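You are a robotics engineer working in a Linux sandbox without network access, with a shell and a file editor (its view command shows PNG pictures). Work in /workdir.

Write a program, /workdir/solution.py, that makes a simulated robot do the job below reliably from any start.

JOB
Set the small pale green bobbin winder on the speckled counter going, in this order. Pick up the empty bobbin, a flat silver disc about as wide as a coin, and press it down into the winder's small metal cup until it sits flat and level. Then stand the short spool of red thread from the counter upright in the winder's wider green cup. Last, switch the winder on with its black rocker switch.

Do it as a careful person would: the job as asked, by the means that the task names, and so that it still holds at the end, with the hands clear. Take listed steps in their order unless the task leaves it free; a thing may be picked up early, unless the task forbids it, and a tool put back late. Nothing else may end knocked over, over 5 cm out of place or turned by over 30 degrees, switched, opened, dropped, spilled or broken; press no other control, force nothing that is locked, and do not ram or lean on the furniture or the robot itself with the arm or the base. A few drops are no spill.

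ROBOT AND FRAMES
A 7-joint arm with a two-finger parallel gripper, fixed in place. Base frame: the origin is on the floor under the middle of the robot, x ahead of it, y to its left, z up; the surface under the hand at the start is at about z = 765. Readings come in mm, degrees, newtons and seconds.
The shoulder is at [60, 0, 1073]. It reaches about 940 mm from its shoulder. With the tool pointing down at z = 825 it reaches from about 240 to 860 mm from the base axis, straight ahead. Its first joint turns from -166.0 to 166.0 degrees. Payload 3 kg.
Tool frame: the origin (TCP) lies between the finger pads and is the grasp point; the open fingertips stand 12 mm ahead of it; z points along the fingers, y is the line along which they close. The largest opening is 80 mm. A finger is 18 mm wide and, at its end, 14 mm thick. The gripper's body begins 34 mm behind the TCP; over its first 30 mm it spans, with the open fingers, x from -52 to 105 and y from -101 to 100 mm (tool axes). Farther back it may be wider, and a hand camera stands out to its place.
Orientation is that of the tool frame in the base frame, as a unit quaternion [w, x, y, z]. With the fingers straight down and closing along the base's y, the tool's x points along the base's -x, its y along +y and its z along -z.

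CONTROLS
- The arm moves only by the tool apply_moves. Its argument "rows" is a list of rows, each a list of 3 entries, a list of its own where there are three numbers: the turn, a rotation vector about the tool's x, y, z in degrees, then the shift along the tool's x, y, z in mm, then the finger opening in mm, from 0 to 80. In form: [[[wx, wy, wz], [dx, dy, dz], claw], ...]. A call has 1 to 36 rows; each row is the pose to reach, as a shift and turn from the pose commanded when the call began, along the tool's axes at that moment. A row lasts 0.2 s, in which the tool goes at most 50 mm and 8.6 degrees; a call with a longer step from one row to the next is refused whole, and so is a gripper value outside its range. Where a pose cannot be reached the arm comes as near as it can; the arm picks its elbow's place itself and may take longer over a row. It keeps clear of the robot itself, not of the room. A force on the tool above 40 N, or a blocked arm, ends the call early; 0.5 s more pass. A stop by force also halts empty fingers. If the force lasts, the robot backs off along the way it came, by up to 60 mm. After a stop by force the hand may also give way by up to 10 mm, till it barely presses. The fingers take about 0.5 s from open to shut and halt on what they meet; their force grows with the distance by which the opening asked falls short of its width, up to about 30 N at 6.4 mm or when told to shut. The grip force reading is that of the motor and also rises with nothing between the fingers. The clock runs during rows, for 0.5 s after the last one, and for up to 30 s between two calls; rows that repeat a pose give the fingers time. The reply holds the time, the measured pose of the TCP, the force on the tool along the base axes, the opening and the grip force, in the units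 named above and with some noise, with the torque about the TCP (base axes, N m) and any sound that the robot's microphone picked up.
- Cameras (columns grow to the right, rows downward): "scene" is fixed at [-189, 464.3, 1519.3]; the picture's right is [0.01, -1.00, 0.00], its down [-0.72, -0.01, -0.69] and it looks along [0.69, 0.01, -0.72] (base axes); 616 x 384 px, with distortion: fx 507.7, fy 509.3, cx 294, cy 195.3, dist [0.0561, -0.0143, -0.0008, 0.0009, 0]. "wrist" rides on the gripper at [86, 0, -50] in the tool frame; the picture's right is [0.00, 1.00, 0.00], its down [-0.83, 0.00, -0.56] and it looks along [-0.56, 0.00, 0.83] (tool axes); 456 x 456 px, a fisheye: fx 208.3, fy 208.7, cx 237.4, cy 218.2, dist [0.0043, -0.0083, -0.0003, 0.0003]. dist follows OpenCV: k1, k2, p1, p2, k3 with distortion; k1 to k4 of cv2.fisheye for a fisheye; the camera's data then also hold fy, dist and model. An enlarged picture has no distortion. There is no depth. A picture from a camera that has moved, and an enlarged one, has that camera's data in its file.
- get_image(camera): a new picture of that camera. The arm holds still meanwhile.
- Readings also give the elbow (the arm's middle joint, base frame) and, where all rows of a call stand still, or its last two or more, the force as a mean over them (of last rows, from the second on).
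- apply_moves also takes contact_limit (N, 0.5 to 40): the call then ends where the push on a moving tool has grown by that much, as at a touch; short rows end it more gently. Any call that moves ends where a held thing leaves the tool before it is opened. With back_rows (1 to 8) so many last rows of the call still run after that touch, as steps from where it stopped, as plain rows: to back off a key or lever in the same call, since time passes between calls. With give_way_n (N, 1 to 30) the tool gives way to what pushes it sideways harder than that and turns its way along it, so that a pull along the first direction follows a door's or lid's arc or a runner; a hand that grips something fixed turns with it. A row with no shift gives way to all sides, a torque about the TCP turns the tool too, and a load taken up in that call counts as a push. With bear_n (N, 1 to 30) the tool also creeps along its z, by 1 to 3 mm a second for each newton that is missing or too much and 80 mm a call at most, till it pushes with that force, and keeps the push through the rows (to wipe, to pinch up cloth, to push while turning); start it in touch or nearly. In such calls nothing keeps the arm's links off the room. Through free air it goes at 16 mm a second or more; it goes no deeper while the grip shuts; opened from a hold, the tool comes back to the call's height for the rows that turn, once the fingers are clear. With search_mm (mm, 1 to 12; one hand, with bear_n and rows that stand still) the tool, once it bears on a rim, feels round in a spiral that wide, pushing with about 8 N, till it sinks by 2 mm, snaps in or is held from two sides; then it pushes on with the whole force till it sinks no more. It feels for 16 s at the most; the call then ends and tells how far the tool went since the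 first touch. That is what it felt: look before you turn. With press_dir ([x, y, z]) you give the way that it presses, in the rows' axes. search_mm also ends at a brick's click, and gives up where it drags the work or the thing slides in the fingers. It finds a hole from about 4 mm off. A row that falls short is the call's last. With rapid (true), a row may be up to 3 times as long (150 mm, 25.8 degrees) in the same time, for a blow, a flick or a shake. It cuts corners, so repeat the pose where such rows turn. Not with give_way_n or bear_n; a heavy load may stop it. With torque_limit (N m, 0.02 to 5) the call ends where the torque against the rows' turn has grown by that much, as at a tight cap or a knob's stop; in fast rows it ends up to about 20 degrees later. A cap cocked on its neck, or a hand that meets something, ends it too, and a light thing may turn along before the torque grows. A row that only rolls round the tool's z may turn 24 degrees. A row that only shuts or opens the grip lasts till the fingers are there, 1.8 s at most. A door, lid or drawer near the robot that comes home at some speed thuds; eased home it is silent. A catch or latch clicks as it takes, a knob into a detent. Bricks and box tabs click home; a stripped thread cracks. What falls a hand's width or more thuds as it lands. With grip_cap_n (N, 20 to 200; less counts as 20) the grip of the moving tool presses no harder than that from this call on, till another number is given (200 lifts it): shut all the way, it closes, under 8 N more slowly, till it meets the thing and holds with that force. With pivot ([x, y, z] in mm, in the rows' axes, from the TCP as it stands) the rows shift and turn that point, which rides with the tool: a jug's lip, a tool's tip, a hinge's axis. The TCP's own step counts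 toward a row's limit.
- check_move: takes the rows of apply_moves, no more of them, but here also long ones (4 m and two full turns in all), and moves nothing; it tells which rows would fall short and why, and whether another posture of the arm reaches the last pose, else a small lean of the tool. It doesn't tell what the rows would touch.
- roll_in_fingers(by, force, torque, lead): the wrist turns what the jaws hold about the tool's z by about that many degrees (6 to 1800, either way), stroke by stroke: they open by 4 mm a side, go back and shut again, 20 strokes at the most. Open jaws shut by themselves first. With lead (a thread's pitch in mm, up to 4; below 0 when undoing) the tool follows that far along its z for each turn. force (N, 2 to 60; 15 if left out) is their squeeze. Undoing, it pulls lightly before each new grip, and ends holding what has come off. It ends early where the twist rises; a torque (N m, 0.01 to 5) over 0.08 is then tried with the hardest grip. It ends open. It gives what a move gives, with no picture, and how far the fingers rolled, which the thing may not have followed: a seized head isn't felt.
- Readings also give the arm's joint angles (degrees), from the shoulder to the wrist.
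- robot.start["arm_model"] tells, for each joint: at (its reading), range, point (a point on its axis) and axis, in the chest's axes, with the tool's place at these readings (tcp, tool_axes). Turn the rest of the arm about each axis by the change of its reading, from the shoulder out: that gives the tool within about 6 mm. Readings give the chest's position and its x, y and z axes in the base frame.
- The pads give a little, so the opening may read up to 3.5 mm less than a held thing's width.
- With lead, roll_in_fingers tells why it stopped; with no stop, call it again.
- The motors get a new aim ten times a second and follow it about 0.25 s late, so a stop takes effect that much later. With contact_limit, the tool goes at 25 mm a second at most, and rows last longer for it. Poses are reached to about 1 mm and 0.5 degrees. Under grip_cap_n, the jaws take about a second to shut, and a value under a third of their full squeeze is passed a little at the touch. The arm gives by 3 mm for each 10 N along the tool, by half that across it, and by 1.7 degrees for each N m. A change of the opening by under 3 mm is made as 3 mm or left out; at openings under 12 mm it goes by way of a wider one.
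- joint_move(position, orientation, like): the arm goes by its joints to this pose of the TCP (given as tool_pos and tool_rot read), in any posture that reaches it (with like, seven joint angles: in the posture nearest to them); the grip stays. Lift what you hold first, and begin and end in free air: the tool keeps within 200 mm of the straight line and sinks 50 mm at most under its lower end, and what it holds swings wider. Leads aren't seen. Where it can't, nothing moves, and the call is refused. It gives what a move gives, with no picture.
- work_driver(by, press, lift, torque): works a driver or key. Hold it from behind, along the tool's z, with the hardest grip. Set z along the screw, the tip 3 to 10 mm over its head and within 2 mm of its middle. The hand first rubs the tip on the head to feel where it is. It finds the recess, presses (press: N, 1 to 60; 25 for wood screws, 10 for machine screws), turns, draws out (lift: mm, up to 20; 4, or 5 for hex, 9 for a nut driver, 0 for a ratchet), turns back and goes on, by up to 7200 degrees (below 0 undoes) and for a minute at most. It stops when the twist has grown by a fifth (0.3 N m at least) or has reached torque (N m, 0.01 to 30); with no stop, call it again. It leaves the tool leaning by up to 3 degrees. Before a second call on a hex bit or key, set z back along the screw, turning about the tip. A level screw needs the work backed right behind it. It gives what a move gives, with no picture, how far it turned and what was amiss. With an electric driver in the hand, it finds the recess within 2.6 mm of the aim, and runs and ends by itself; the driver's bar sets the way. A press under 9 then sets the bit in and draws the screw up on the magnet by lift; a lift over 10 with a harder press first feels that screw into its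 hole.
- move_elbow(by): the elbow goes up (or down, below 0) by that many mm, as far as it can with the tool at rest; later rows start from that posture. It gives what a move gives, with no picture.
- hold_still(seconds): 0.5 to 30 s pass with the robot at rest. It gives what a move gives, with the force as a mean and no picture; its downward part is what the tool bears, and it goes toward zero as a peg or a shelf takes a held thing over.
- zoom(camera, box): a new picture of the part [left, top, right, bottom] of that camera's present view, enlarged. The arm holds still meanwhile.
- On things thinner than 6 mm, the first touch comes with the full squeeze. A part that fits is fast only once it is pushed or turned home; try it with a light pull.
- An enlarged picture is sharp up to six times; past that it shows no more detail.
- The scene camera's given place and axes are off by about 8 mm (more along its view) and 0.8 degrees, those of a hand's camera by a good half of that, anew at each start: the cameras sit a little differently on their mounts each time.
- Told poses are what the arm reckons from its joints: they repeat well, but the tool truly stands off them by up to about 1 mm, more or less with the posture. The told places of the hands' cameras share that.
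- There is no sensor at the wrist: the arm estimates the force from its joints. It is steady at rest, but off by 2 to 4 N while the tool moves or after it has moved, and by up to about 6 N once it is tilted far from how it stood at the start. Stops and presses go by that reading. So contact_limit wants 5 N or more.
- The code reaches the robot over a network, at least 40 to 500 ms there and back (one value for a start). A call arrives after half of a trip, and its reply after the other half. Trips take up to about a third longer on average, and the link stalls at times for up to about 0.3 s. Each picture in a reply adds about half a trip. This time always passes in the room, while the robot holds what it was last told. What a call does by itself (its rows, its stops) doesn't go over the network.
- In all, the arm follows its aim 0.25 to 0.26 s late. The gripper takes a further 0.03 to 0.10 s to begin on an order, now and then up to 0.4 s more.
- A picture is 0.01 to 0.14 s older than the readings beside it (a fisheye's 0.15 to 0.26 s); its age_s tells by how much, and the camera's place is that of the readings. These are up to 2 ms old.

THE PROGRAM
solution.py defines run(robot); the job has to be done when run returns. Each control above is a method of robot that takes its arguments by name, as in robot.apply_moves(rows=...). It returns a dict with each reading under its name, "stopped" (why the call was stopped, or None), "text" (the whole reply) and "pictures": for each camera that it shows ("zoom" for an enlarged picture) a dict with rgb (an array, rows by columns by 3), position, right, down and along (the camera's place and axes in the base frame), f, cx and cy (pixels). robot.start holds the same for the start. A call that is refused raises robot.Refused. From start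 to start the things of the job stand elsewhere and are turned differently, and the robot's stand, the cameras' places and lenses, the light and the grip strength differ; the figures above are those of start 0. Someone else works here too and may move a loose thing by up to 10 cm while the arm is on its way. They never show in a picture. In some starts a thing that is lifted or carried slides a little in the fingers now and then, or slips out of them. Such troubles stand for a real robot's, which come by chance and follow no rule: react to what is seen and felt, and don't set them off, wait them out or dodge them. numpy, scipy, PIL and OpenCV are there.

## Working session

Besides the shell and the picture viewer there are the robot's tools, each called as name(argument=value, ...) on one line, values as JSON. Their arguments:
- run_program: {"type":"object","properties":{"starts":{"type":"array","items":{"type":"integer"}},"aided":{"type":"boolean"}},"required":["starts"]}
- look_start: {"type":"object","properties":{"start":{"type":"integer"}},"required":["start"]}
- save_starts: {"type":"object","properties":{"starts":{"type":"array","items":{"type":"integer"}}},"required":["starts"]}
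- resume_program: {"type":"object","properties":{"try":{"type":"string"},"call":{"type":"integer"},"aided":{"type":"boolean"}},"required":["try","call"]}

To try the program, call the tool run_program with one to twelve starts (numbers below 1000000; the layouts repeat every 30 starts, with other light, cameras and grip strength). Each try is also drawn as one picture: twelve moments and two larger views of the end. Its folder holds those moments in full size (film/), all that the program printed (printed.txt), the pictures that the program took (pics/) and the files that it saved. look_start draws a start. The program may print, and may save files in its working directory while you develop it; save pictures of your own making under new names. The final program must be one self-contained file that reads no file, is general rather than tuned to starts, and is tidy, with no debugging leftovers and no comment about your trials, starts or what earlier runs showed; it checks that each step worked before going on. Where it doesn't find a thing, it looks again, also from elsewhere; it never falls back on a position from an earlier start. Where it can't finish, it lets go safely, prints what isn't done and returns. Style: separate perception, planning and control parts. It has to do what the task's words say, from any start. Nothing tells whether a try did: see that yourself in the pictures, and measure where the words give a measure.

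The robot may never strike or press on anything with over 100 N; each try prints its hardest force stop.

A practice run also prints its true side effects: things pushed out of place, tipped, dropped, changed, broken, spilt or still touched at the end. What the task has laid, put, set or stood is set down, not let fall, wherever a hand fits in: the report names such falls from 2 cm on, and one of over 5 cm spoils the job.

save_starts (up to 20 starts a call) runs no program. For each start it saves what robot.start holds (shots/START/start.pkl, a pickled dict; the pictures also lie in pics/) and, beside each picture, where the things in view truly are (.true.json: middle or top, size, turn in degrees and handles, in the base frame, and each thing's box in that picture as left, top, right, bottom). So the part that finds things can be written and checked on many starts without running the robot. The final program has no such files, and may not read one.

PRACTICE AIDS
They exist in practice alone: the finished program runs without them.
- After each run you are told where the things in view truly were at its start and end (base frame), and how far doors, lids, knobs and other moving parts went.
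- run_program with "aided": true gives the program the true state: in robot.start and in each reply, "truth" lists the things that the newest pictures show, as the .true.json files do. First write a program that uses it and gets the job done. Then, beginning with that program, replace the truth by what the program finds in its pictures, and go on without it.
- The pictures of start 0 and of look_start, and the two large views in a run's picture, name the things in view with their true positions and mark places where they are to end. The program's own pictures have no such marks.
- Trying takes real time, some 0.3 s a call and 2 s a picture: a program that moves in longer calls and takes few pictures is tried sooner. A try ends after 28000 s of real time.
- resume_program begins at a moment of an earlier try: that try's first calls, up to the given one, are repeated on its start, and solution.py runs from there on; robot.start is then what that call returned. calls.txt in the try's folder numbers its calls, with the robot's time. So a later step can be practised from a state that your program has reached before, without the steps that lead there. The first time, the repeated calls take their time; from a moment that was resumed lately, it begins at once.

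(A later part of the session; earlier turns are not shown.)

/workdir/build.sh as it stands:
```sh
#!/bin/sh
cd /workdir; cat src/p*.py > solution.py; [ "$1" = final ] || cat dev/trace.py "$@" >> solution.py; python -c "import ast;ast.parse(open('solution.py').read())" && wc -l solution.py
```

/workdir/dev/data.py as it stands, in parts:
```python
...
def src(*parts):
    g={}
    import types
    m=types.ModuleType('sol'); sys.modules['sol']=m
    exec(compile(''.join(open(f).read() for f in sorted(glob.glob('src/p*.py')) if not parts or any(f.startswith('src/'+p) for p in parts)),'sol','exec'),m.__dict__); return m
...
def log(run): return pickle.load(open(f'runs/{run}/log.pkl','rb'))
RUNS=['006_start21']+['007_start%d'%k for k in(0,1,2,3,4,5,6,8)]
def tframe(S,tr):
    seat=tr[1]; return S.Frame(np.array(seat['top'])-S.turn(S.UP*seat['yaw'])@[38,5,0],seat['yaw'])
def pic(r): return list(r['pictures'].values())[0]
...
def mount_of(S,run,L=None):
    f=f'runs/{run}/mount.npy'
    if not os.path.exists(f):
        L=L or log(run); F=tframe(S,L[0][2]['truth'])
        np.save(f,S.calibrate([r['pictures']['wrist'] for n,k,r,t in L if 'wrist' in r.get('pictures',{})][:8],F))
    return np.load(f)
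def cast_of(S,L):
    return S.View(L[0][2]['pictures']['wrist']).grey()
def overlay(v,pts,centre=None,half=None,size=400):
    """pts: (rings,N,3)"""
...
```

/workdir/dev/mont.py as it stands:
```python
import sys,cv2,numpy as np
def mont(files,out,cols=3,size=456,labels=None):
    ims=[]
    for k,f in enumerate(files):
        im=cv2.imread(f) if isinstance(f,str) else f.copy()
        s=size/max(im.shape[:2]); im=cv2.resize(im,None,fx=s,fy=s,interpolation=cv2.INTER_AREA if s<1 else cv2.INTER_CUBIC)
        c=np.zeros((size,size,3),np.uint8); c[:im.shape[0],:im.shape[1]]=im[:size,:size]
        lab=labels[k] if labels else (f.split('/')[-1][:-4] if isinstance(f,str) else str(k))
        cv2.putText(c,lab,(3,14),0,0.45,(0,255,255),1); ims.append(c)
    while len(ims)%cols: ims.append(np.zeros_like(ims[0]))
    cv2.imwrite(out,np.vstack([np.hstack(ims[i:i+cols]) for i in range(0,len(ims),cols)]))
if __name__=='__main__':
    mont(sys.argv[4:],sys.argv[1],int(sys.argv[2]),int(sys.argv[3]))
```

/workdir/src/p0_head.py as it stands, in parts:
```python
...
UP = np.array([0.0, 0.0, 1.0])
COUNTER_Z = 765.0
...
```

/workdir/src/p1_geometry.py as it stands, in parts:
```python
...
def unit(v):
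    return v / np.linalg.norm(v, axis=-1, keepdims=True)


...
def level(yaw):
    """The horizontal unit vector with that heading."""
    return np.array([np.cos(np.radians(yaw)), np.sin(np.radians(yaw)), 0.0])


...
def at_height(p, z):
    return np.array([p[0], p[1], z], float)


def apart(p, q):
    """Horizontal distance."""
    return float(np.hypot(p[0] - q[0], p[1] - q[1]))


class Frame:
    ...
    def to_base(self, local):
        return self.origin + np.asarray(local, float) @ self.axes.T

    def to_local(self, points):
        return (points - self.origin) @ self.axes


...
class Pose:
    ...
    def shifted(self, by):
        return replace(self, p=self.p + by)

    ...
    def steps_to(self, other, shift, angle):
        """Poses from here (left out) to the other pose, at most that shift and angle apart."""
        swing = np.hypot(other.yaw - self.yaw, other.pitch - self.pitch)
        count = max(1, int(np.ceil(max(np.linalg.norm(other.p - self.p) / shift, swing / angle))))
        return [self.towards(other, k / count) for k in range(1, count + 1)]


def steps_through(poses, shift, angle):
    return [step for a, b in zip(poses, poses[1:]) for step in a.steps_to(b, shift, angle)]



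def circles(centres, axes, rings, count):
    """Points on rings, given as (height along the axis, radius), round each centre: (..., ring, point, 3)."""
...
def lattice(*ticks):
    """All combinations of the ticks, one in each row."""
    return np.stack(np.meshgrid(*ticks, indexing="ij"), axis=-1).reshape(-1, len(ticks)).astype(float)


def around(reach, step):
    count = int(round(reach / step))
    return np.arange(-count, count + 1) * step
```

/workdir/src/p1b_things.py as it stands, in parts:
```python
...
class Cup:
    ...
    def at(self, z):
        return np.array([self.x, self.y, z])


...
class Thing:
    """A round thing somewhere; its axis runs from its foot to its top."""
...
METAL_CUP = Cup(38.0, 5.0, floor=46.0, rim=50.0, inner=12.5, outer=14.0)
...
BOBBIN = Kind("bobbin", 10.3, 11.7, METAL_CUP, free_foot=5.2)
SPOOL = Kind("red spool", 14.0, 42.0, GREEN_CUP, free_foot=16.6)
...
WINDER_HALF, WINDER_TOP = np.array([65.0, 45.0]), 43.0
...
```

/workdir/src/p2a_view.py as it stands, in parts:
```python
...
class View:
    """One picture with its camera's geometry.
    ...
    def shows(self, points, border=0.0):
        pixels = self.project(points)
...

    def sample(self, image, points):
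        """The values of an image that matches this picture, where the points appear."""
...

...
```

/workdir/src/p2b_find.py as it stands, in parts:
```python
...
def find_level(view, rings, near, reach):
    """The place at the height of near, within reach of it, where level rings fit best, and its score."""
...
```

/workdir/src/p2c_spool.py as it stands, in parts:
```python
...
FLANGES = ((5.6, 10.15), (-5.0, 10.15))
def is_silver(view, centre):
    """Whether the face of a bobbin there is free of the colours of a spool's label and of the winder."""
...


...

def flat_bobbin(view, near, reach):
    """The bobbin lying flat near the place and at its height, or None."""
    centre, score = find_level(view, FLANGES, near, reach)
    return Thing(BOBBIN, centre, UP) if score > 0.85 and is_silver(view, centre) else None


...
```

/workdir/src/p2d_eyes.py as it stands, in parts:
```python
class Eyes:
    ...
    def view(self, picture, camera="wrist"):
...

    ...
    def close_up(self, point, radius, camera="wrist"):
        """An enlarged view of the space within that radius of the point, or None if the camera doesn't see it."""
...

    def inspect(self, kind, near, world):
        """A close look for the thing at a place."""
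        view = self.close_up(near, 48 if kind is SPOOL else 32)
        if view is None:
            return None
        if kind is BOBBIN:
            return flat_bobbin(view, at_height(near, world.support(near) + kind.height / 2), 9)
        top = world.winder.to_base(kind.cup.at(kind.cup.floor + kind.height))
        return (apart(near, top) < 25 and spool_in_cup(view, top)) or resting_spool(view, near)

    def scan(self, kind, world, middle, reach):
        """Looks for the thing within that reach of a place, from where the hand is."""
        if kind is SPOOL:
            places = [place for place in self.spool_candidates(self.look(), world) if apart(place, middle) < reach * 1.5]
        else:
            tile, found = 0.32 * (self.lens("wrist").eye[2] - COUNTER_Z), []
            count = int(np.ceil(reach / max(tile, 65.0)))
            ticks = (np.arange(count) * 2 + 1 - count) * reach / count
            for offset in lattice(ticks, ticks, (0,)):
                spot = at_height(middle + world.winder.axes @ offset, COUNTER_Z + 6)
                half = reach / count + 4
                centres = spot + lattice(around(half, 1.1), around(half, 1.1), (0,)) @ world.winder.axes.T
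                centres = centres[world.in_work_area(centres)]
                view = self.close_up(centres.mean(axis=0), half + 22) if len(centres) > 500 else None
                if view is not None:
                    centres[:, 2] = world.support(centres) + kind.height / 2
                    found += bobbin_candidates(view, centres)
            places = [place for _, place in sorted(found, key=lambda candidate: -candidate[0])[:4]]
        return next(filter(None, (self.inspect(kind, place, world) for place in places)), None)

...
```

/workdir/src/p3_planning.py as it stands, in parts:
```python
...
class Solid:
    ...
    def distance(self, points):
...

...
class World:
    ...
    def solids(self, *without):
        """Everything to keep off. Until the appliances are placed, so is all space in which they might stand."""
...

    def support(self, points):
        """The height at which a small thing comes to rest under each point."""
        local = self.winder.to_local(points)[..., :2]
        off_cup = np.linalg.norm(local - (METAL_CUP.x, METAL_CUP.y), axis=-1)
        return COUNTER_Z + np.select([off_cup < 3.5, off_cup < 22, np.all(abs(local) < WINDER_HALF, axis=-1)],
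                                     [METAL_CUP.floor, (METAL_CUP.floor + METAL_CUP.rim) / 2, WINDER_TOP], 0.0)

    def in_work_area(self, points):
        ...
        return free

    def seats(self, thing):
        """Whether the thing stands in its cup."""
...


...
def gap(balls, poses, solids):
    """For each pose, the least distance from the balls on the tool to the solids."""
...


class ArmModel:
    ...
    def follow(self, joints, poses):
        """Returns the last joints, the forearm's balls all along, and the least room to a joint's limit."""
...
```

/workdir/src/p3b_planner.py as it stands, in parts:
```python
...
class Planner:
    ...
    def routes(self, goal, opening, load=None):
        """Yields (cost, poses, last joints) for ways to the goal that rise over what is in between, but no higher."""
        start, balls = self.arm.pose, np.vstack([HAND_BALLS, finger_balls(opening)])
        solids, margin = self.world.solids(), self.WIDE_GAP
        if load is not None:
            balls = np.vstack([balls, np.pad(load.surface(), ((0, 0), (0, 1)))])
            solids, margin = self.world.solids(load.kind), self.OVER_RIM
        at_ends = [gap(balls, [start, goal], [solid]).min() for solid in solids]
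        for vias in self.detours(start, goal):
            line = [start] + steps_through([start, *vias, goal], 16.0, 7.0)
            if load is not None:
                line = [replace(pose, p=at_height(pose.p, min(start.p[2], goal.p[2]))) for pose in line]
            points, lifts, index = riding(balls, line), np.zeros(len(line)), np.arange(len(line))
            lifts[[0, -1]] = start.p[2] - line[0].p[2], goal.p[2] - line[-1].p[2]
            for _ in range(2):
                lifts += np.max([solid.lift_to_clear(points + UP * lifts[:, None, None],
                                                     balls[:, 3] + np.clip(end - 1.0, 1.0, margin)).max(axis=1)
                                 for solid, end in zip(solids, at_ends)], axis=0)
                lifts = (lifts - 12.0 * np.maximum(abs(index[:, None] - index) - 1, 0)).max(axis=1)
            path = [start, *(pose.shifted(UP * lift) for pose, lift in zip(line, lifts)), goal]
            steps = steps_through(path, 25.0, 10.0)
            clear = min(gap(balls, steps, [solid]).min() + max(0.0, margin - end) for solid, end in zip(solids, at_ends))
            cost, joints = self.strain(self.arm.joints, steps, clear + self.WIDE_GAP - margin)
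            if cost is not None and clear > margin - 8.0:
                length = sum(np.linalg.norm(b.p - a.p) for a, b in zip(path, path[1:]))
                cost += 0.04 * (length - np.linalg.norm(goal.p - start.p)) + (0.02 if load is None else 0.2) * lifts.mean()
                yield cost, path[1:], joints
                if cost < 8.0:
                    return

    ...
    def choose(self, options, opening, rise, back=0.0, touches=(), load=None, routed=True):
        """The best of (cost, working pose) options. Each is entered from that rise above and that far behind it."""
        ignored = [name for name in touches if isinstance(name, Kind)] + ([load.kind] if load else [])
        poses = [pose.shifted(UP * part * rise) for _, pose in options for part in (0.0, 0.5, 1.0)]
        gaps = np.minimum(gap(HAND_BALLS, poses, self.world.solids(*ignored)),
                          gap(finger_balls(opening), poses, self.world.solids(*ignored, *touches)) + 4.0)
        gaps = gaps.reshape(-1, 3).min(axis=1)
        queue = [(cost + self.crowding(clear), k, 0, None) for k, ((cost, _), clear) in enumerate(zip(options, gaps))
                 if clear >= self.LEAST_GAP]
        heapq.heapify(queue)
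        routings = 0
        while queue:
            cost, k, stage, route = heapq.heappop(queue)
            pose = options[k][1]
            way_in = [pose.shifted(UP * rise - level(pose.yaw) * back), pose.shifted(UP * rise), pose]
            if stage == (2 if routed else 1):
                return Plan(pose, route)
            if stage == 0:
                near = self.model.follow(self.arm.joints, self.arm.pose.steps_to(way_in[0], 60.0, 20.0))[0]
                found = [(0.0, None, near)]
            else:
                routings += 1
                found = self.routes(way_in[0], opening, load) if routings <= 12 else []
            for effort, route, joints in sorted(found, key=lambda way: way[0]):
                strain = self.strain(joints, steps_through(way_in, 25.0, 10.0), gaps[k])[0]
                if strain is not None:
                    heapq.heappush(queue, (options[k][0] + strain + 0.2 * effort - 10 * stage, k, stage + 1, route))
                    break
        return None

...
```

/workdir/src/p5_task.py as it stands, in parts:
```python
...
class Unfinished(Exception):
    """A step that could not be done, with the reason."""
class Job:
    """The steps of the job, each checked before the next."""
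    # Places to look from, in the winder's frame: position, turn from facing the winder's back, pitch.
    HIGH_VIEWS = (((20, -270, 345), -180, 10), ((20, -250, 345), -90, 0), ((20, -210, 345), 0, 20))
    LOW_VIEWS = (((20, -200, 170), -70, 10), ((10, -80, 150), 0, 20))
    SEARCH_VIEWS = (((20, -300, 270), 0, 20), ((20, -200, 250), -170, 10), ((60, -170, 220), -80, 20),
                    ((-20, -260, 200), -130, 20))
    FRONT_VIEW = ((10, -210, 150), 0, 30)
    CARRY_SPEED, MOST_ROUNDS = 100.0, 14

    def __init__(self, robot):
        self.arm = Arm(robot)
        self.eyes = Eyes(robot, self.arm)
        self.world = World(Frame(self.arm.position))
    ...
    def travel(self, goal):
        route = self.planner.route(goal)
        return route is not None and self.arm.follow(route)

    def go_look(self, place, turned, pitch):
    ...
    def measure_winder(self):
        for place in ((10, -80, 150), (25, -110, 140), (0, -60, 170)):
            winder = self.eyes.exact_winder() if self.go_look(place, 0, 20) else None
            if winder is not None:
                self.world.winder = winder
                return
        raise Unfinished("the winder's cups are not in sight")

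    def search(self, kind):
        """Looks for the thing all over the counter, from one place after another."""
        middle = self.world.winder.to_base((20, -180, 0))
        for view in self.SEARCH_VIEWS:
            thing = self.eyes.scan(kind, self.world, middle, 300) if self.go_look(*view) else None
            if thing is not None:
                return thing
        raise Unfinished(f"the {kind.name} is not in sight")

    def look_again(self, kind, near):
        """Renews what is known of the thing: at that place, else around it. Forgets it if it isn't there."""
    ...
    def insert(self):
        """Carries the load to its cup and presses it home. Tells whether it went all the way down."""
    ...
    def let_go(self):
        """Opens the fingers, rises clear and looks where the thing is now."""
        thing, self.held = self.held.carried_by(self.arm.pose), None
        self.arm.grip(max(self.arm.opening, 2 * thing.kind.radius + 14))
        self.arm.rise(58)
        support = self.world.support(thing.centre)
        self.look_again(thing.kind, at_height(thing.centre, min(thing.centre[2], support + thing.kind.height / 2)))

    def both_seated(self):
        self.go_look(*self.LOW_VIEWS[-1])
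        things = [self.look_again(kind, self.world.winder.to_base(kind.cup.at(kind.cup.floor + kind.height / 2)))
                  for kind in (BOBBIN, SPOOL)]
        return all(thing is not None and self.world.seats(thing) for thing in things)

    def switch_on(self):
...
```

```bash
cd /workdir && cat > dev/bobtest7.py <<'EOF'
import sys; sys.path.insert(0,'dev')
from data import *
S=src()
def rough(view, winder):
    cup=S.METAL_CUP
    rim,sc=S.find_level(view,((0,cup.outer),),winder.to_base(cup.at(cup.rim)),3)
    step=0.4; t=S.around(13,step)
    floor=(rim+S.lattice(t,t,(cup.floor-cup.rim,))).reshape(len(t),len(t),3)
    through=view.eye+(floor-view.eye)*((rim[2]-view.eye[2])/(floor[...,2:]-view.eye[2]))
    seen=np.maximum(*(np.linalg.norm((p-rim)[...,:2],axis=-1) for p in(floor,through)))<cup.inner-1.6
    logs=cv2.GaussianBlur(np.log(view.rgb.astype(np.float32).mean(axis=2)+12),(0,0),2.0)
    f=view.sample(logs,floor); gx,gy=np.gradient(f,step)
    g=np.hypot(gx,gy)[seen]
    return sc,np.percentile(g,90),np.percentile(g,98),np.percentile(f[seen],98)-np.percentile(f[seen],2)
T=[];Fa=[]
def one(v,F,tag):
    if v.shows(F.to_base((38,5,50)),30): (T if tag[0]=='T' else Fa).append((tag,*rough(v,F)))
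for run in ['011_start101','011_start100']:
    L=log(run); mount=mount_of(S,run,L); cast=cast_of(S,L); F=tframe(S,L[0][2]['truth'])
    for i,(n,k,r,t) in enumerate(L):
        if n=='zoom' and 'scene' not in str(k) and ('inspect:bobbin' in t or 'cup' in t or 'exact' in t):
            v=S.View(pic(r),mount,cast); c=np.array(r['truth'][0]['centre'],float)
            one(v,F,('T' if S.apart(c,F.to_base((38,5,0)))<20 else 'F')+str(i))
for run in RUNS:
    L=log(run); mount=mount_of(S,run,L); cast=cast_of(S,L); F=tframe(S,L[0][2]['truth'])
    for i,(n,k,r,t) in enumerate(L):
        if n!='zoom': continue
        v=S.View(pic(r),mount,cast)
        if t in('bobbin_set','end','switch_off'): one(v,F,'T'+t)
        if t in('winder','tile'): one(v,F,'F'+t)
for name,X in(('true',T),('false',Fa)):
    print(name,len(X))
    for x in sorted(X,key=lambda x:x[3]*(1 if name=='true' else -1))[:12]: print('  ',x[0],np.round(x[1:],3))
EOF
python dev/bobtest7.py
```

```text
true 14
   Tend [0.728 0.135 0.164 1.054]
   Tend [0.581 0.133 0.166 0.943]
   Tend [0.774 0.129 0.167 0.981]
   Tend [0.674 0.131 0.2   0.983]
   Tend [0.753 0.131 0.201 0.938]
   Tend [0.712 0.143 0.243 0.986]
   T107 [0.851 0.135 0.352 0.449]
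   Tbobbin_set [0.752 0.168 0.362 1.48 ]
   Tbobbin_set [0.74  0.176 0.383 1.214]
   Tbobbin_set [0.804 0.176 0.397 1.368]
   Tbobbin_set [0.902 0.174 0.409 1.455]
   Tbobbin_set [0.901 0.168 0.441 1.235]
false 40
   F123 [0.913 0.17  0.355 0.566]
   F67 [0.903 0.169 0.341 0.556]
   F75 [0.908 0.168 0.34  0.553]
   F131 [0.931 0.164 0.34  0.552]
   F115 [0.898 0.166 0.339 0.551]
   F99 [0.91  0.165 0.336 0.55 ]
   F54 [0.893 0.165 0.335 0.553]
   F91 [0.917 0.164 0.335 0.551]
   F107 [0.896 0.166 0.333 0.545]
   F83 [0.912 0.159 0.332 0.537]
   F46 [0.908 0.166 0.329 0.542]
   F96 [0.896 0.154 0.326 0.529]
```

```bash
cd /workdir && sed -i 's/(cup.floor-cup.rim,)/(-9,)/' dev/bobtest7.py && python dev/bobtest7.py
```

```text
true 14
   Tend [0.728 0.113 0.145 0.805]
   Tend [0.581 0.109 0.158 0.72 ]
   Tend [0.774 0.116 0.161 0.768]
   Tend [0.674 0.111 0.18  0.74 ]
   Tend [0.753 0.117 0.192 0.757]
   Tend [0.712 0.12  0.208 0.77 ]
   T107 [0.851 0.112 0.312 0.427]
   Tbobbin_set [0.752 0.155 0.34  1.179]
   Tbobbin_set [0.74  0.156 0.372 0.91 ]
   Tbobbin_set [0.902 0.159 0.376 1.141]
   Tbobbin_set [0.804 0.163 0.385 1.03 ]
   Tbobbin_set [0.901 0.154 0.422 0.95 ]
false 40
   F30 [0.848 0.074 0.227 0.208]
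   F96 [0.896 0.063 0.212 0.248]
   F112 [0.876 0.065 0.211 0.244]
   F72 [0.895 0.067 0.209 0.247]
   F136 [0.91  0.063 0.208 0.248]
   F91 [0.917 0.065 0.207 0.262]
   F104 [0.912 0.066 0.203 0.228]
   F83 [0.912 0.064 0.201 0.258]
   F80 [0.925 0.063 0.2   0.25 ]
   F99 [0.91  0.063 0.2   0.263]
   F64 [0.928 0.06  0.199 0.255]
   F59 [0.916 0.06  0.198 0.253]
```

```bash
cd /workdir && cat > dev/tmp.py <<'EOF'
import sys; sys.path.insert(0,'dev')
from data import *
S=src(); ims=[];labs=[]
for run,idx in [('011_start101',(16,27,30,38,96)),('011_start100',(16,65,73,107))]+[(r,(20,)) for r in RUNS[:3]]:
    L=log(run); mount=mount_of(S,run,L); cast=cast_of(S,L); F=tframe(S,L[0][2]['truth'])
    for i in idx:
        v=S.View(pic(L[i][2]),mount,cast); rim,sc=S.find_level(v,((0,14),),F.to_base((38,5,50)),3)
        ims.append(overlay(v,S.circles(rim,S.UP,((0,12.5),(-4,12.5)),20),rim,18 if i!=27 else 36,400)); labs.append('%s %d ang %.0f'%(run,i,np.degrees(np.arccos(S.unit(v.eye-rim)[2]))))
mont(ims,'m0.png',4,400,labs)
EOF
python dev/tmp.py
```

```text
(no output)
```

View /workdir/m0.png

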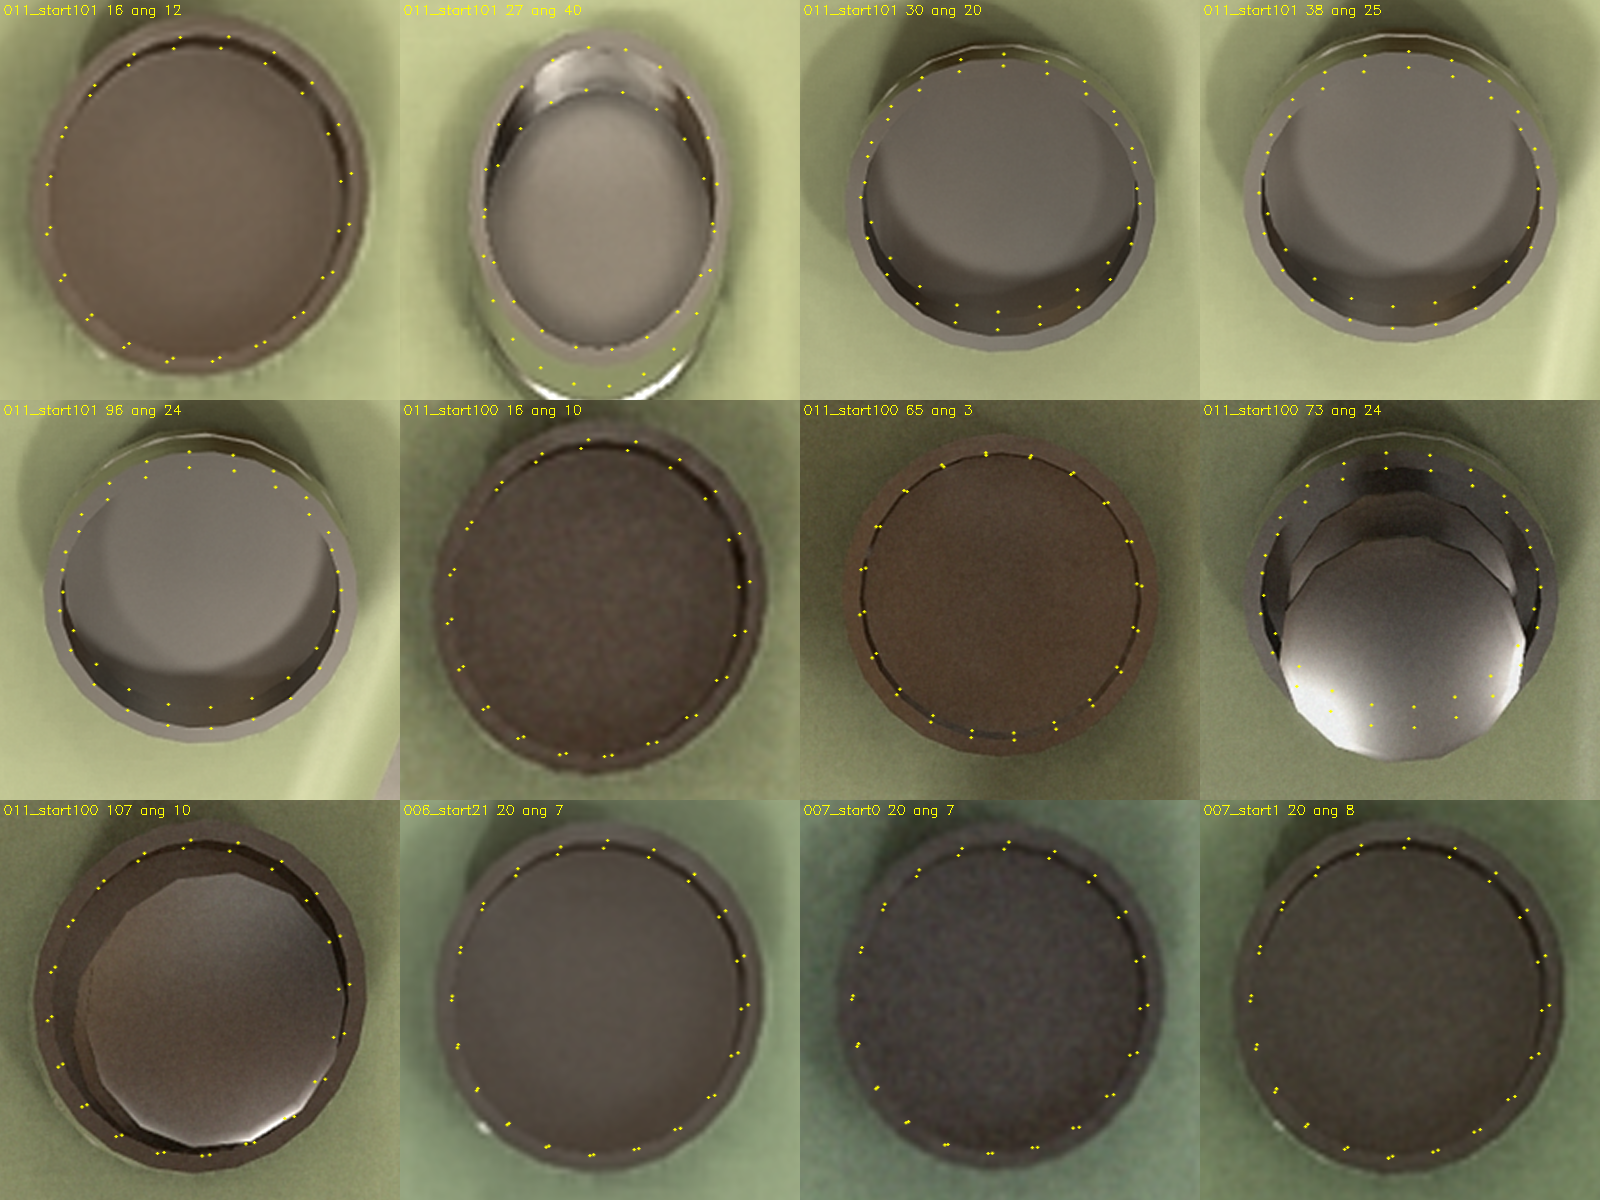

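```bash
cd /workdir && python - <<'EOF'
def sub(p,old,new):
    s=open(p).read(); assert s.count(old)==1,(p,old,s.count(old)); open(p,'w').write(s.replace(old,new))
sub('src/p2c_spool.py','''def flat_bobbin(view, near, reach):
    """The bobbin lying flat near the place and at its height, or None."""
    centre, score = find_level(view, FLANGES, near, reach)
    return Thing(BOBBIN, centre, UP) if score > 0.85 and is_silver(view, centre) else None
''','''def sharp_rim(view, centre):
    """The share of a bobbin's upper rim there that is a sharp edge with a smooth face inside it."""
    (top, radius), offsets = FLANGES[0], np.arange(-3.0, 1.01, 0.2)
    logs = cv2.GaussianBlur(np.log(view.rgb.astype(np.float32) + 12.0), (0, 0), 1.0)
    polar = view.sample(logs, circles(centre, UP, [(top, radius + offset) for offset in offsets], 240))
    polar = polar.reshape(len(offsets), -1, 5, 3).mean(axis=2)
    steps, at = np.linalg.norm(polar[2:] - polar[:-2], axis=2), offsets[1:-1]
    return np.mean(steps[abs(at) < 0.5].max(axis=0) > 1.5 * steps[at < -0.9].max(axis=0))


def flat_bobbin(view, near, reach):
    """The bobbin lying flat near the place and at its height, or None."""
    centre, score = find_level(view, FLANGES, near, reach)
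    found = score > 0.55 and score + sharp_rim(view, centre) > 1.4 and is_silver(view, centre)
    return Thing(BOBBIN, centre, UP) if found else None
''')
sub('src/p2d_eyes.py','''    def inspect(self, kind, near, world):
        """A close look for the thing at a place."""
        view = self.close_up(near, 48 if kind is SPOOL else 32)
        if view is None:
            return None
        if kind is BOBBIN:
            return flat_bobbin(view, at_height(near, world.support(near) + kind.height / 2), 9)
''','''    def inspect(self, kind, near, world, reach=9):
        """A close look for the thing at a place."""
        view = self.close_up(near, 48 if kind is SPOOL else 23 + reach)
        if view is None:
            return None
        if kind is BOBBIN:
            return flat_bobbin(view, at_height(near, world.support(near) + kind.height / 2), reach)
''')
sub('src/p2d_eyes.py','''        """Looks for the thing within that reach of a place, from where the hand is."""''',
'''        """Looks for the thing within that reach of a place, from where the hand is.

        The metal cup is left out: from the side, the light on its empty floor looks like a bobbin.
        """''')
sub('src/p2d_eyes.py','centres = centres[world.in_work_area(centres)]','centres = centres[world.in_work_area(centres) & ~world.at_cup(METAL_CUP, centres)]')
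sub('src/p3_planning.py','''    def support(self, points):
        """The height at which a small thing comes to rest under each point."""
        local = self.winder.to_local(points)[..., :2]
        off_cup = np.linalg.norm(local - (METAL_CUP.x, METAL_CUP.y), axis=-1)
        return COUNTER_Z + np.select([off_cup < 3.5, off_cup < 22, np.all(abs(local) < WINDER_HALF, axis=-1)],
                                     [METAL_CUP.floor, (METAL_CUP.floor + METAL_CUP.rim) / 2, WINDER_TOP], 0.0)
''','''    def at_cup(self, cup, points, reach=22.0):
        return np.linalg.norm(self.winder.to_local(points)[..., :2] - (cup.x, cup.y), axis=-1) < reach

    def support(self, points):
        """The height at which a small thing comes to rest under each point."""
        on_winder = np.all(abs(self.winder.to_local(points)[..., :2]) < WINDER_HALF, axis=-1)
        return COUNTER_Z + np.select([self.at_cup(METAL_CUP, points, 3.5), self.at_cup(METAL_CUP, points), on_winder],
                                     [METAL_CUP.floor, (METAL_CUP.floor + METAL_CUP.rim) / 2, WINDER_TOP], 0.0)
''')
sub('src/p3b_planner.py','''        at_ends = [gap(balls, [start, goal], [solid]).min() for solid in solids]
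''','''        at_ends = [gap(balls, [start, goal], [solid]).min() for solid in solids]
        if gap(balls, [goal], solids)[0] < 0:
            return
''')
sub('src/p3b_planner.py','''        poses = [pose.shifted(UP * part * rise) for _, pose in options for part in (0.0, 0.5, 1.0)]
''','''        stations = ((0, 0), (0.5, 0), (1, 0), (1, 0.5), (1, 1))[:5 if back else 3]
        poses = [pose.shifted(UP * up * rise - level(pose.yaw) * away * back) for _, pose in options for up, away in stations]
''')
sub('src/p3b_planner.py','gaps = gaps.reshape(-1, 3).min(axis=1)','gaps = gaps.reshape(len(options), -1).min(axis=1)')
sub('src/p5_task.py','''    LOW_VIEWS = (((20, -200, 170), -70, 10), ((10, -80, 150), 0, 20))
''','''    TOP_VIEW = ((22, -68, 150), 0, 20)
    LOW_VIEWS = (((20, -200, 170), -70, 10), TOP_VIEW)
''')
sub('src/p5_task.py','''        route = self.planner.route(goal)
        return route is not None and self.arm.follow(route)
''','''        if len(self.arm.pose.steps_to(goal, 3.0, 1.0)) == 1:
            return True
        route = self.planner.route(goal)
        return route is not None and self.arm.follow(route)
''')
sub('src/p5_task.py','for place in ((10, -80, 150), (25, -110, 140), (0, -60, 170)):','for place in (self.TOP_VIEW[0], (25, -110, 140), (0, -60, 170)):')
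sub('src/p5_task.py','''    def search(self, kind):
        """Looks for the thing all over the counter, from one place after another."""
        middle = self.world.winder.to_base((20, -180, 0))
        for view in self.SEARCH_VIEWS:
            thing = self.eyes.scan(kind, self.world, middle, 300) if self.go_look(*view) else None
            if thing is not None:
                return thing
        raise Unfinished(f"the {kind.name} is not in sight")
''','''    def look_into_cup(self, kind):
        """The thing if it is in or on its cup, seen from above."""
        place = self.world.winder.to_base(kind.cup.at(kind.cup.floor + kind.height / 2))
        return self.eyes.inspect(kind, place, self.world, 22) if self.go_look(*self.TOP_VIEW) else None

    def search(self, kind):
        """Looks for the thing at its cup and then all over the counter, from one place after another."""
        thing, middle = self.look_into_cup(kind), self.world.winder.to_base((20, -180, 0))
        for view in self.SEARCH_VIEWS:
            if thing is None and self.go_look(*view):
                thing = self.eyes.scan(kind, self.world, middle, 300)
        if thing is None:
            raise Unfinished(f"the {kind.name} is not in sight")
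        return thing
''')
sub('src/p5_task.py','''        self.look_again(thing.kind, at_height(thing.centre, min(thing.centre[2], support + thing.kind.height / 2)))

    def both_seated(self):
        self.go_look(*self.LOW_VIEWS[-1])
        things = [self.look_again(kind, self.world.winder.to_base(kind.cup.at(kind.cup.floor + kind.height / 2)))
                  for kind in (BOBBIN, SPOOL)]
        return all(thing is not None and self.world.seats(thing) for thing in things)
''','''        seen = self.look_again(thing.kind, at_height(thing.centre, min(thing.centre[2], support + thing.kind.height / 2)))
        if seen and seen.kind is BOBBIN and self.world.at_cup(METAL_CUP, seen.centre) and not self.world.seats(seen):
            del self.world.things[BOBBIN]

    def both_seated(self):
        things = {kind: self.look_into_cup(kind) for kind in (BOBBIN, SPOOL)}
        self.world.things = {kind: thing for kind, thing in (self.world.things | things).items() if thing is not None}
        return all(thing is not None and self.world.seats(thing) for thing in things.values())
''')
EOF
cat dev/plantest.py; python --version
```

```text
import sys; sys.path.insert(0,'dev')
from data import *
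S=src('p0','p1','p3'); UP=S.UP
np.set_printoptions(precision=0,suppress=True,linewidth=200)
class A: pass
def setup(k):
    s=shot(k); F=tframe(S,s['truth']); w=S.World(F); w.place_appliances(F.to_base((-159,-99,0)),F.to_base((212,-61,0)))
    w.things[S.TEAL_SPOOL]=S.Thing(S.TEAL_SPOOL,F.to_base((70,-250,21)),UP)
    w.things[S.BOBBIN]=S.Thing(S.BOBBIN,S.at_height(s['truth'][0]['centre'],770.85),UP); w.things[S.SPOOL]=S.Thing(S.SPOOL,np.array(s['truth'][2]['centre']),UP)
    a=A(); a.joints=np.array(s['joint angles']); a.pose=S.Pose(np.array(s['tool_pos']),180.); a.width=80
    P=S.Planner(a,S.ArmModel(s),w); return F,w,a,P
def go(a,P,path):
    a.joints,_,room=P.model.follow(a.joints,S.steps_through([a.pose,*path],25,10)); a.pose=path[-1]; return room
def survey(F,a,P):
    for p,y,pt in(((20,-270,345),-180,10),((20,-250,345),-90,0),((20,-210,345),0,20),((20,-200,170),-70,10),((10,-70,150),0,20),((20,-320,260),0,20)):
        p=F.to_base(p); r=P.route(S.Pose(p,P.facing_winder(p,y),pt))
        if r is None: print('survey no route',y); continue
        go(a,P,r)
def transfer(F,w,a,P,kind,verbose=True):
    out=[]
    for it in range(4):
        th=w.things[kind]; a.width=op=2*kind.radius+22; t=time.time(); g=P.grasp(th,op)
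        if not g: return out+['NOGRASP']
        top=max(p.p[2] for p in g.route)-765; go(a,P,g.route+[g.pose]); load=th.seen_from(g.pose); a.width=2*kind.radius; go(a,P,[g.pose.shifted(UP*20)])
        out.append('G%d/%d top%d j3=%d %.1fs'%(g.pose.yaw-F.yaw,g.pose.pitch,top,a.joints[2],time.time()-t)); t=time.time()
        i=P.insertion(load)
        if i:
            top=max(p.p[2] for p in i.route)-765; go(a,P,i.route+[i.pose]); w.things[kind]=load.carried_by(i.pose); go(a,P,[i.pose.shifted(UP*55)])
            return out+['I%d top%d j3=%d %.1fs'%(i.pose.yaw-F.yaw,top,a.joints[2],time.time()-t)]
        d=P.set_down(load)
        if not d: return out+['NODOWN']
        go(a,P,d.route+[d.pose]); th=load.carried_by(d.pose); go(a,P,[d.pose.shifted(UP*55)])
        if th.tilt<30: th=S.Thing(kind,S.at_height(th.centre,765+kind.height/2),UP)
        w.things[kind]=th; out.append('D%s %d/%d tilt%d %.1fs'%(F.to_local(d.pose.p)[:2],d.pose.yaw-F.yaw,d.pose.pitch,th.tilt,time.time()-t))
    return out+['LOOP']
if __name__=='__main__':
  for k in map(int,sys.argv[1:]):
    F,w,a,P=setup(k); survey(F,a,P); o=[]
    for kind in(S.BOBBIN,S.SPOOL): o+=[str(F.to_local(w.things[kind].centre)[:2])]+transfer(F,w,a,P,kind)
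    a.width=0; sw=P.switch_press(); print(k,*o,'SW',sw and '%d/%d'%(sw.pose.yaw-F.yaw,sw.pose.pitch),flush=True)
Python 3.13.15
```

```bash
cd /workdir && python - <<'EOF'
p='dev/plantest.py'; s=open(p).read()
s=s.replace("(-159,-99,0)),F.to_base((212,-61,0))","(-157.5,-101,0)),F.to_base((215,-61,0))")
s=s.replace("""    a.joints,_,room=P.model.follow(a.joints,S.steps_through([a.pose,*path],25,10)); a.pose=path[-1]; return room""",
"""    st=S.steps_through([a.pose,*path],12,5); a.joints,fore,room=P.model.follow(a.joints,st); a.pose=path[-1]
    sol=P.world.solids(S.BOBBIN,S.SPOOL); a.mingap=min(getattr(a,'mingap',99),S.gap(S.HAND_BALLS,st,sol).min()); a.minfore=min(getattr(a,'minfore',99),*((x.distance(fore[...,:3])-fore[...,3]).min() for x in sol)); return room""")
s=s.replace("((10,-70,150),0,20),((20,-320,260),0,20)","((22,-68,150),0,20),((20,-300,270),0,20)")
s=s.replace("sw.pose.pitch),flush","sw.pose.pitch),'GAP %.0f %.0f'%(a.mingap,a.minfore),flush")
open(p,'w').write(s)
EOF
export OMP_NUM_THREADS=1; (python dev/plantest.py $(seq 0 14) > /tmp/a.txt &  python dev/plantest.py $(seq 15 29) > /tmp/b.txt; wait); cat /tmp/a.txt /tmp/b.txt
```

```text
0 [-10. -77.] G450/20 top270 j3=10 0.5s I450 top85 j3=19 0.2s [-132. -183.] G190/40 top120 j3=7 1.1s I460 top147 j3=6 1.4s SW 450/20 GAP 7 28
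1 [  80. -395.] G420/20 top270 j3=14 0.4s I450 top85 j3=33 0.2s [ -43. -122.] G480/20 top120 j3=37 0.4s I470 top104 j3=40 0.1s SW 450/20 GAP 22 66
2 [ 111. -363.] G420/20 top270 j3=-1 0.4s I450 top85 j3=26 0.2s [  90. -105.] G420/20 top120 j3=10 0.4s I470 top104 j3=34 0.1s SW 450/20 GAP 16 61
3 [-114. -404.] G430/20 top270 j3=5 0.4s I450 top85 j3=18 0.2s [-158. -338.] G420/20 top120 j3=17 0.5s I470 top104 j3=31 0.3s SW 450/20 GAP 19 91
4 [-80. -72.] G370/0 top270 j3=27 1.1s I450 top83 j3=42 0.7s [ 194. -374.] G420/20 top118 j3=26 0.4s I470 top104 j3=47 0.2s SW 450/20 GAP 8 15
5 [ -93. -211.] G480/20 top270 j3=-4 0.4s I450 top85 j3=-3 0.2s [  25. -359.] G420/20 top120 j3=-33 0.5s I470 top104 j3=16 0.2s SW 450/20 GAP 13 74
6 [  -2. -337.] G420/20 top270 j3=1 0.3s I450 top85 j3=26 0.2s [ 194. -399.] G420/20 top120 j3=-1 0.4s I470 top104 j3=35 0.2s SW 450/20 GAP 26 61
7 [-155. -380.] G420/20 top270 j3=14 0.4s I450 top85 j3=25 0.2s [ 179. -379.] G430/20 top120 j3=1 0.5s I470 top104 j3=31 0.2s SW 450/20 GAP 16 73
8 [ 192. -401.] G450/20 top270 j3=-14 0.4s I450 top85 j3=0 0.8s [-31. -98.] G480/20 top120 j3=13 0.4s I470 top104 j3=8 0.6s SW 450/20 GAP 16 29
9 [ 46. -94.] G440/20 top270 j3=3 0.4s I450 top85 j3=20 0.2s [-123. -230.] G520/30 top120 j3=34 0.8s I470 top105 j3=13 0.7s SW 450/20 GAP 18 72
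10 [-193. -408.] G420/20 top270 j3=42 0.4s I450 top85 j3=43 0.2s [ 252. -369.] G450/20 top120 j3=37 0.4s I470 top104 j3=50 0.9s SW 450/20 GAP 16 79
11 [ -85. -207.] G470/20 top270 j3=-3 0.4s I450 top85 j3=18 0.6s [ -16. -180.] G450/20 top120 j3=-2 0.4s I470 top104 j3=31 0.1s SW 450/20 GAP 9 75
12 [ -97. -392.] G420/20 top270 j3=36 0.4s I450 top85 j3=39 0.2s [ 160. -106.] G370/40 top120 j3=14 0.4s I470 top105 j3=27 0.2s SW 450/20 GAP 14 74
13 [-228. -349.] G410/20 top270 j3=8 0.4s I450 top85 j3=21 0.4s [-149. -360.] G420/20 top120 j3=13 0.5s I470 top104 j3=32 0.3s SW 450/20 GAP 16 66
14 [ 160. -291.] G380/20 top270 j3=-14 0.4s I450 top85 j3=19 0.2s [  -2. -333.] G420/20 top120 j3=4 0.4s I470 top104 j3=32 0.2s SW 450/20 GAP 25 77
15 [ 155. -287.] G330/10 top270 j3=12 0.5s I450 top84 j3=34 0.2s [ 167. -385.] G430/20 top119 j3=19 0.5s I470 top104 j3=40 0.2s SW 450/20 GAP 16 86
16 [ 181. -358.] G390/20 top270 j3=40 0.4s I450 top85 j3=49 0.2s [138. -64.] G370/30 top120 j3=31 0.4s I470 top105 j3=48 0.2s SW 450/20 GAP 11 99
17 [-193. -346.] G420/20 top270 j3=10 0.4s I450 top85 j3=22 0.3s [-133. -182.] G190/40 top120 j3=12 1.1s I190 top105 j3=3 0.9s SW 480/20 GAP 6 29
18 [136. -95.] G350/40 top270 j3=26 0.4s I450 top86 j3=31 0.2s [ -26. -385.] G420/20 top121 j3=44 0.4s I470 top104 j3=48 0.2s SW 450/20 GAP 13 63
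19 [ -59. -187.] G490/20 top270 j3=25 0.4s I450 top85 j3=16 0.1s [ 105. -198.] G260/20 top120 j3=-13 0.5s I470 top104 j3=25 0.2s SW 450/20 GAP 16 59
20 [-68. -94.] G230/10 top270 j3=5 2.4s I450 top84 j3=35 1.2s [ -3. -91.] G440/20 top119 j3=22 0.4s I470 top104 j3=38 0.4s SW 450/20 GAP 4 15
21 [  80. -181.] G310/20 top270 j3=2 0.4s I450 top85 j3=25 0.2s [  20. -377.] G420/20 top120 j3=14 0.4s I470 top104 j3=35 0.2s SW 450/20 GAP 16 72
22 [ -79. -334.] G430/20 top270 j3=39 0.4s I450 top85 j3=42 0.2s [ -34. -233.] G430/20 top120 j3=36 0.4s I470 top104 j3=48 0.2s SW 450/20 GAP 22 92
23 [  33. -150.] G430/20 top270 j3=10 0.4s I450 top85 j3=26 0.1s [  98. -382.] G420/20 top120 j3=8 0.4s I470 top104 j3=35 0.2s SW 450/20 GAP 26 68
24 [-220. -403.] G460/20 top270 j3=39 0.4s I450 top85 j3=37 0.2s [   7. -389.] G420/20 top120 j3=37 0.5s I470 top104 j3=47 0.2s SW 450/20 GAP 15 90
25 [-119. -353.] G420/20 top270 j3=35 0.4s I450 top85 j3=37 0.2s [ 287. -371.] G270/20 top120 j3=11 0.5s I470 top104 j3=45 0.2s SW 450/20 GAP 16 93
26 [ -14. -227.] G400/20 top270 j3=25 0.4s I450 top85 j3=37 0.1s [ -21. -342.] G420/20 top120 j3=32 0.4s I470 top104 j3=45 0.2s SW 450/20 GAP 22 84
27 [  71. -347.] G230/20 top270 j3=5 0.5s I450 top85 j3=27 0.2s [  20. -409.] G460/20 top120 j3=19 0.5s I470 top104 j3=35 0.2s SW 450/20 GAP 22 77
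28 [ -83. -239.] G460/20 top270 j3=-14 0.4s I450 top85 j3=18 0.1s [ 213. -373.] G420/20 top120 j3=-16 0.5s I470 top104 j3=31 0.2s SW 450/20 GAP 16 76
29 [-132. -303.] G420/20 top270 j3=33 0.4s I450 top85 j3=37 0.3s [  54. -197.] G310/20 top120 j3=21 0.4s I470 top104 j3=43 0.2s SW 450/20 GAP 16 94
```

```bash
cd /workdir && ./build.sh
```

```text
1475 solution.py
```

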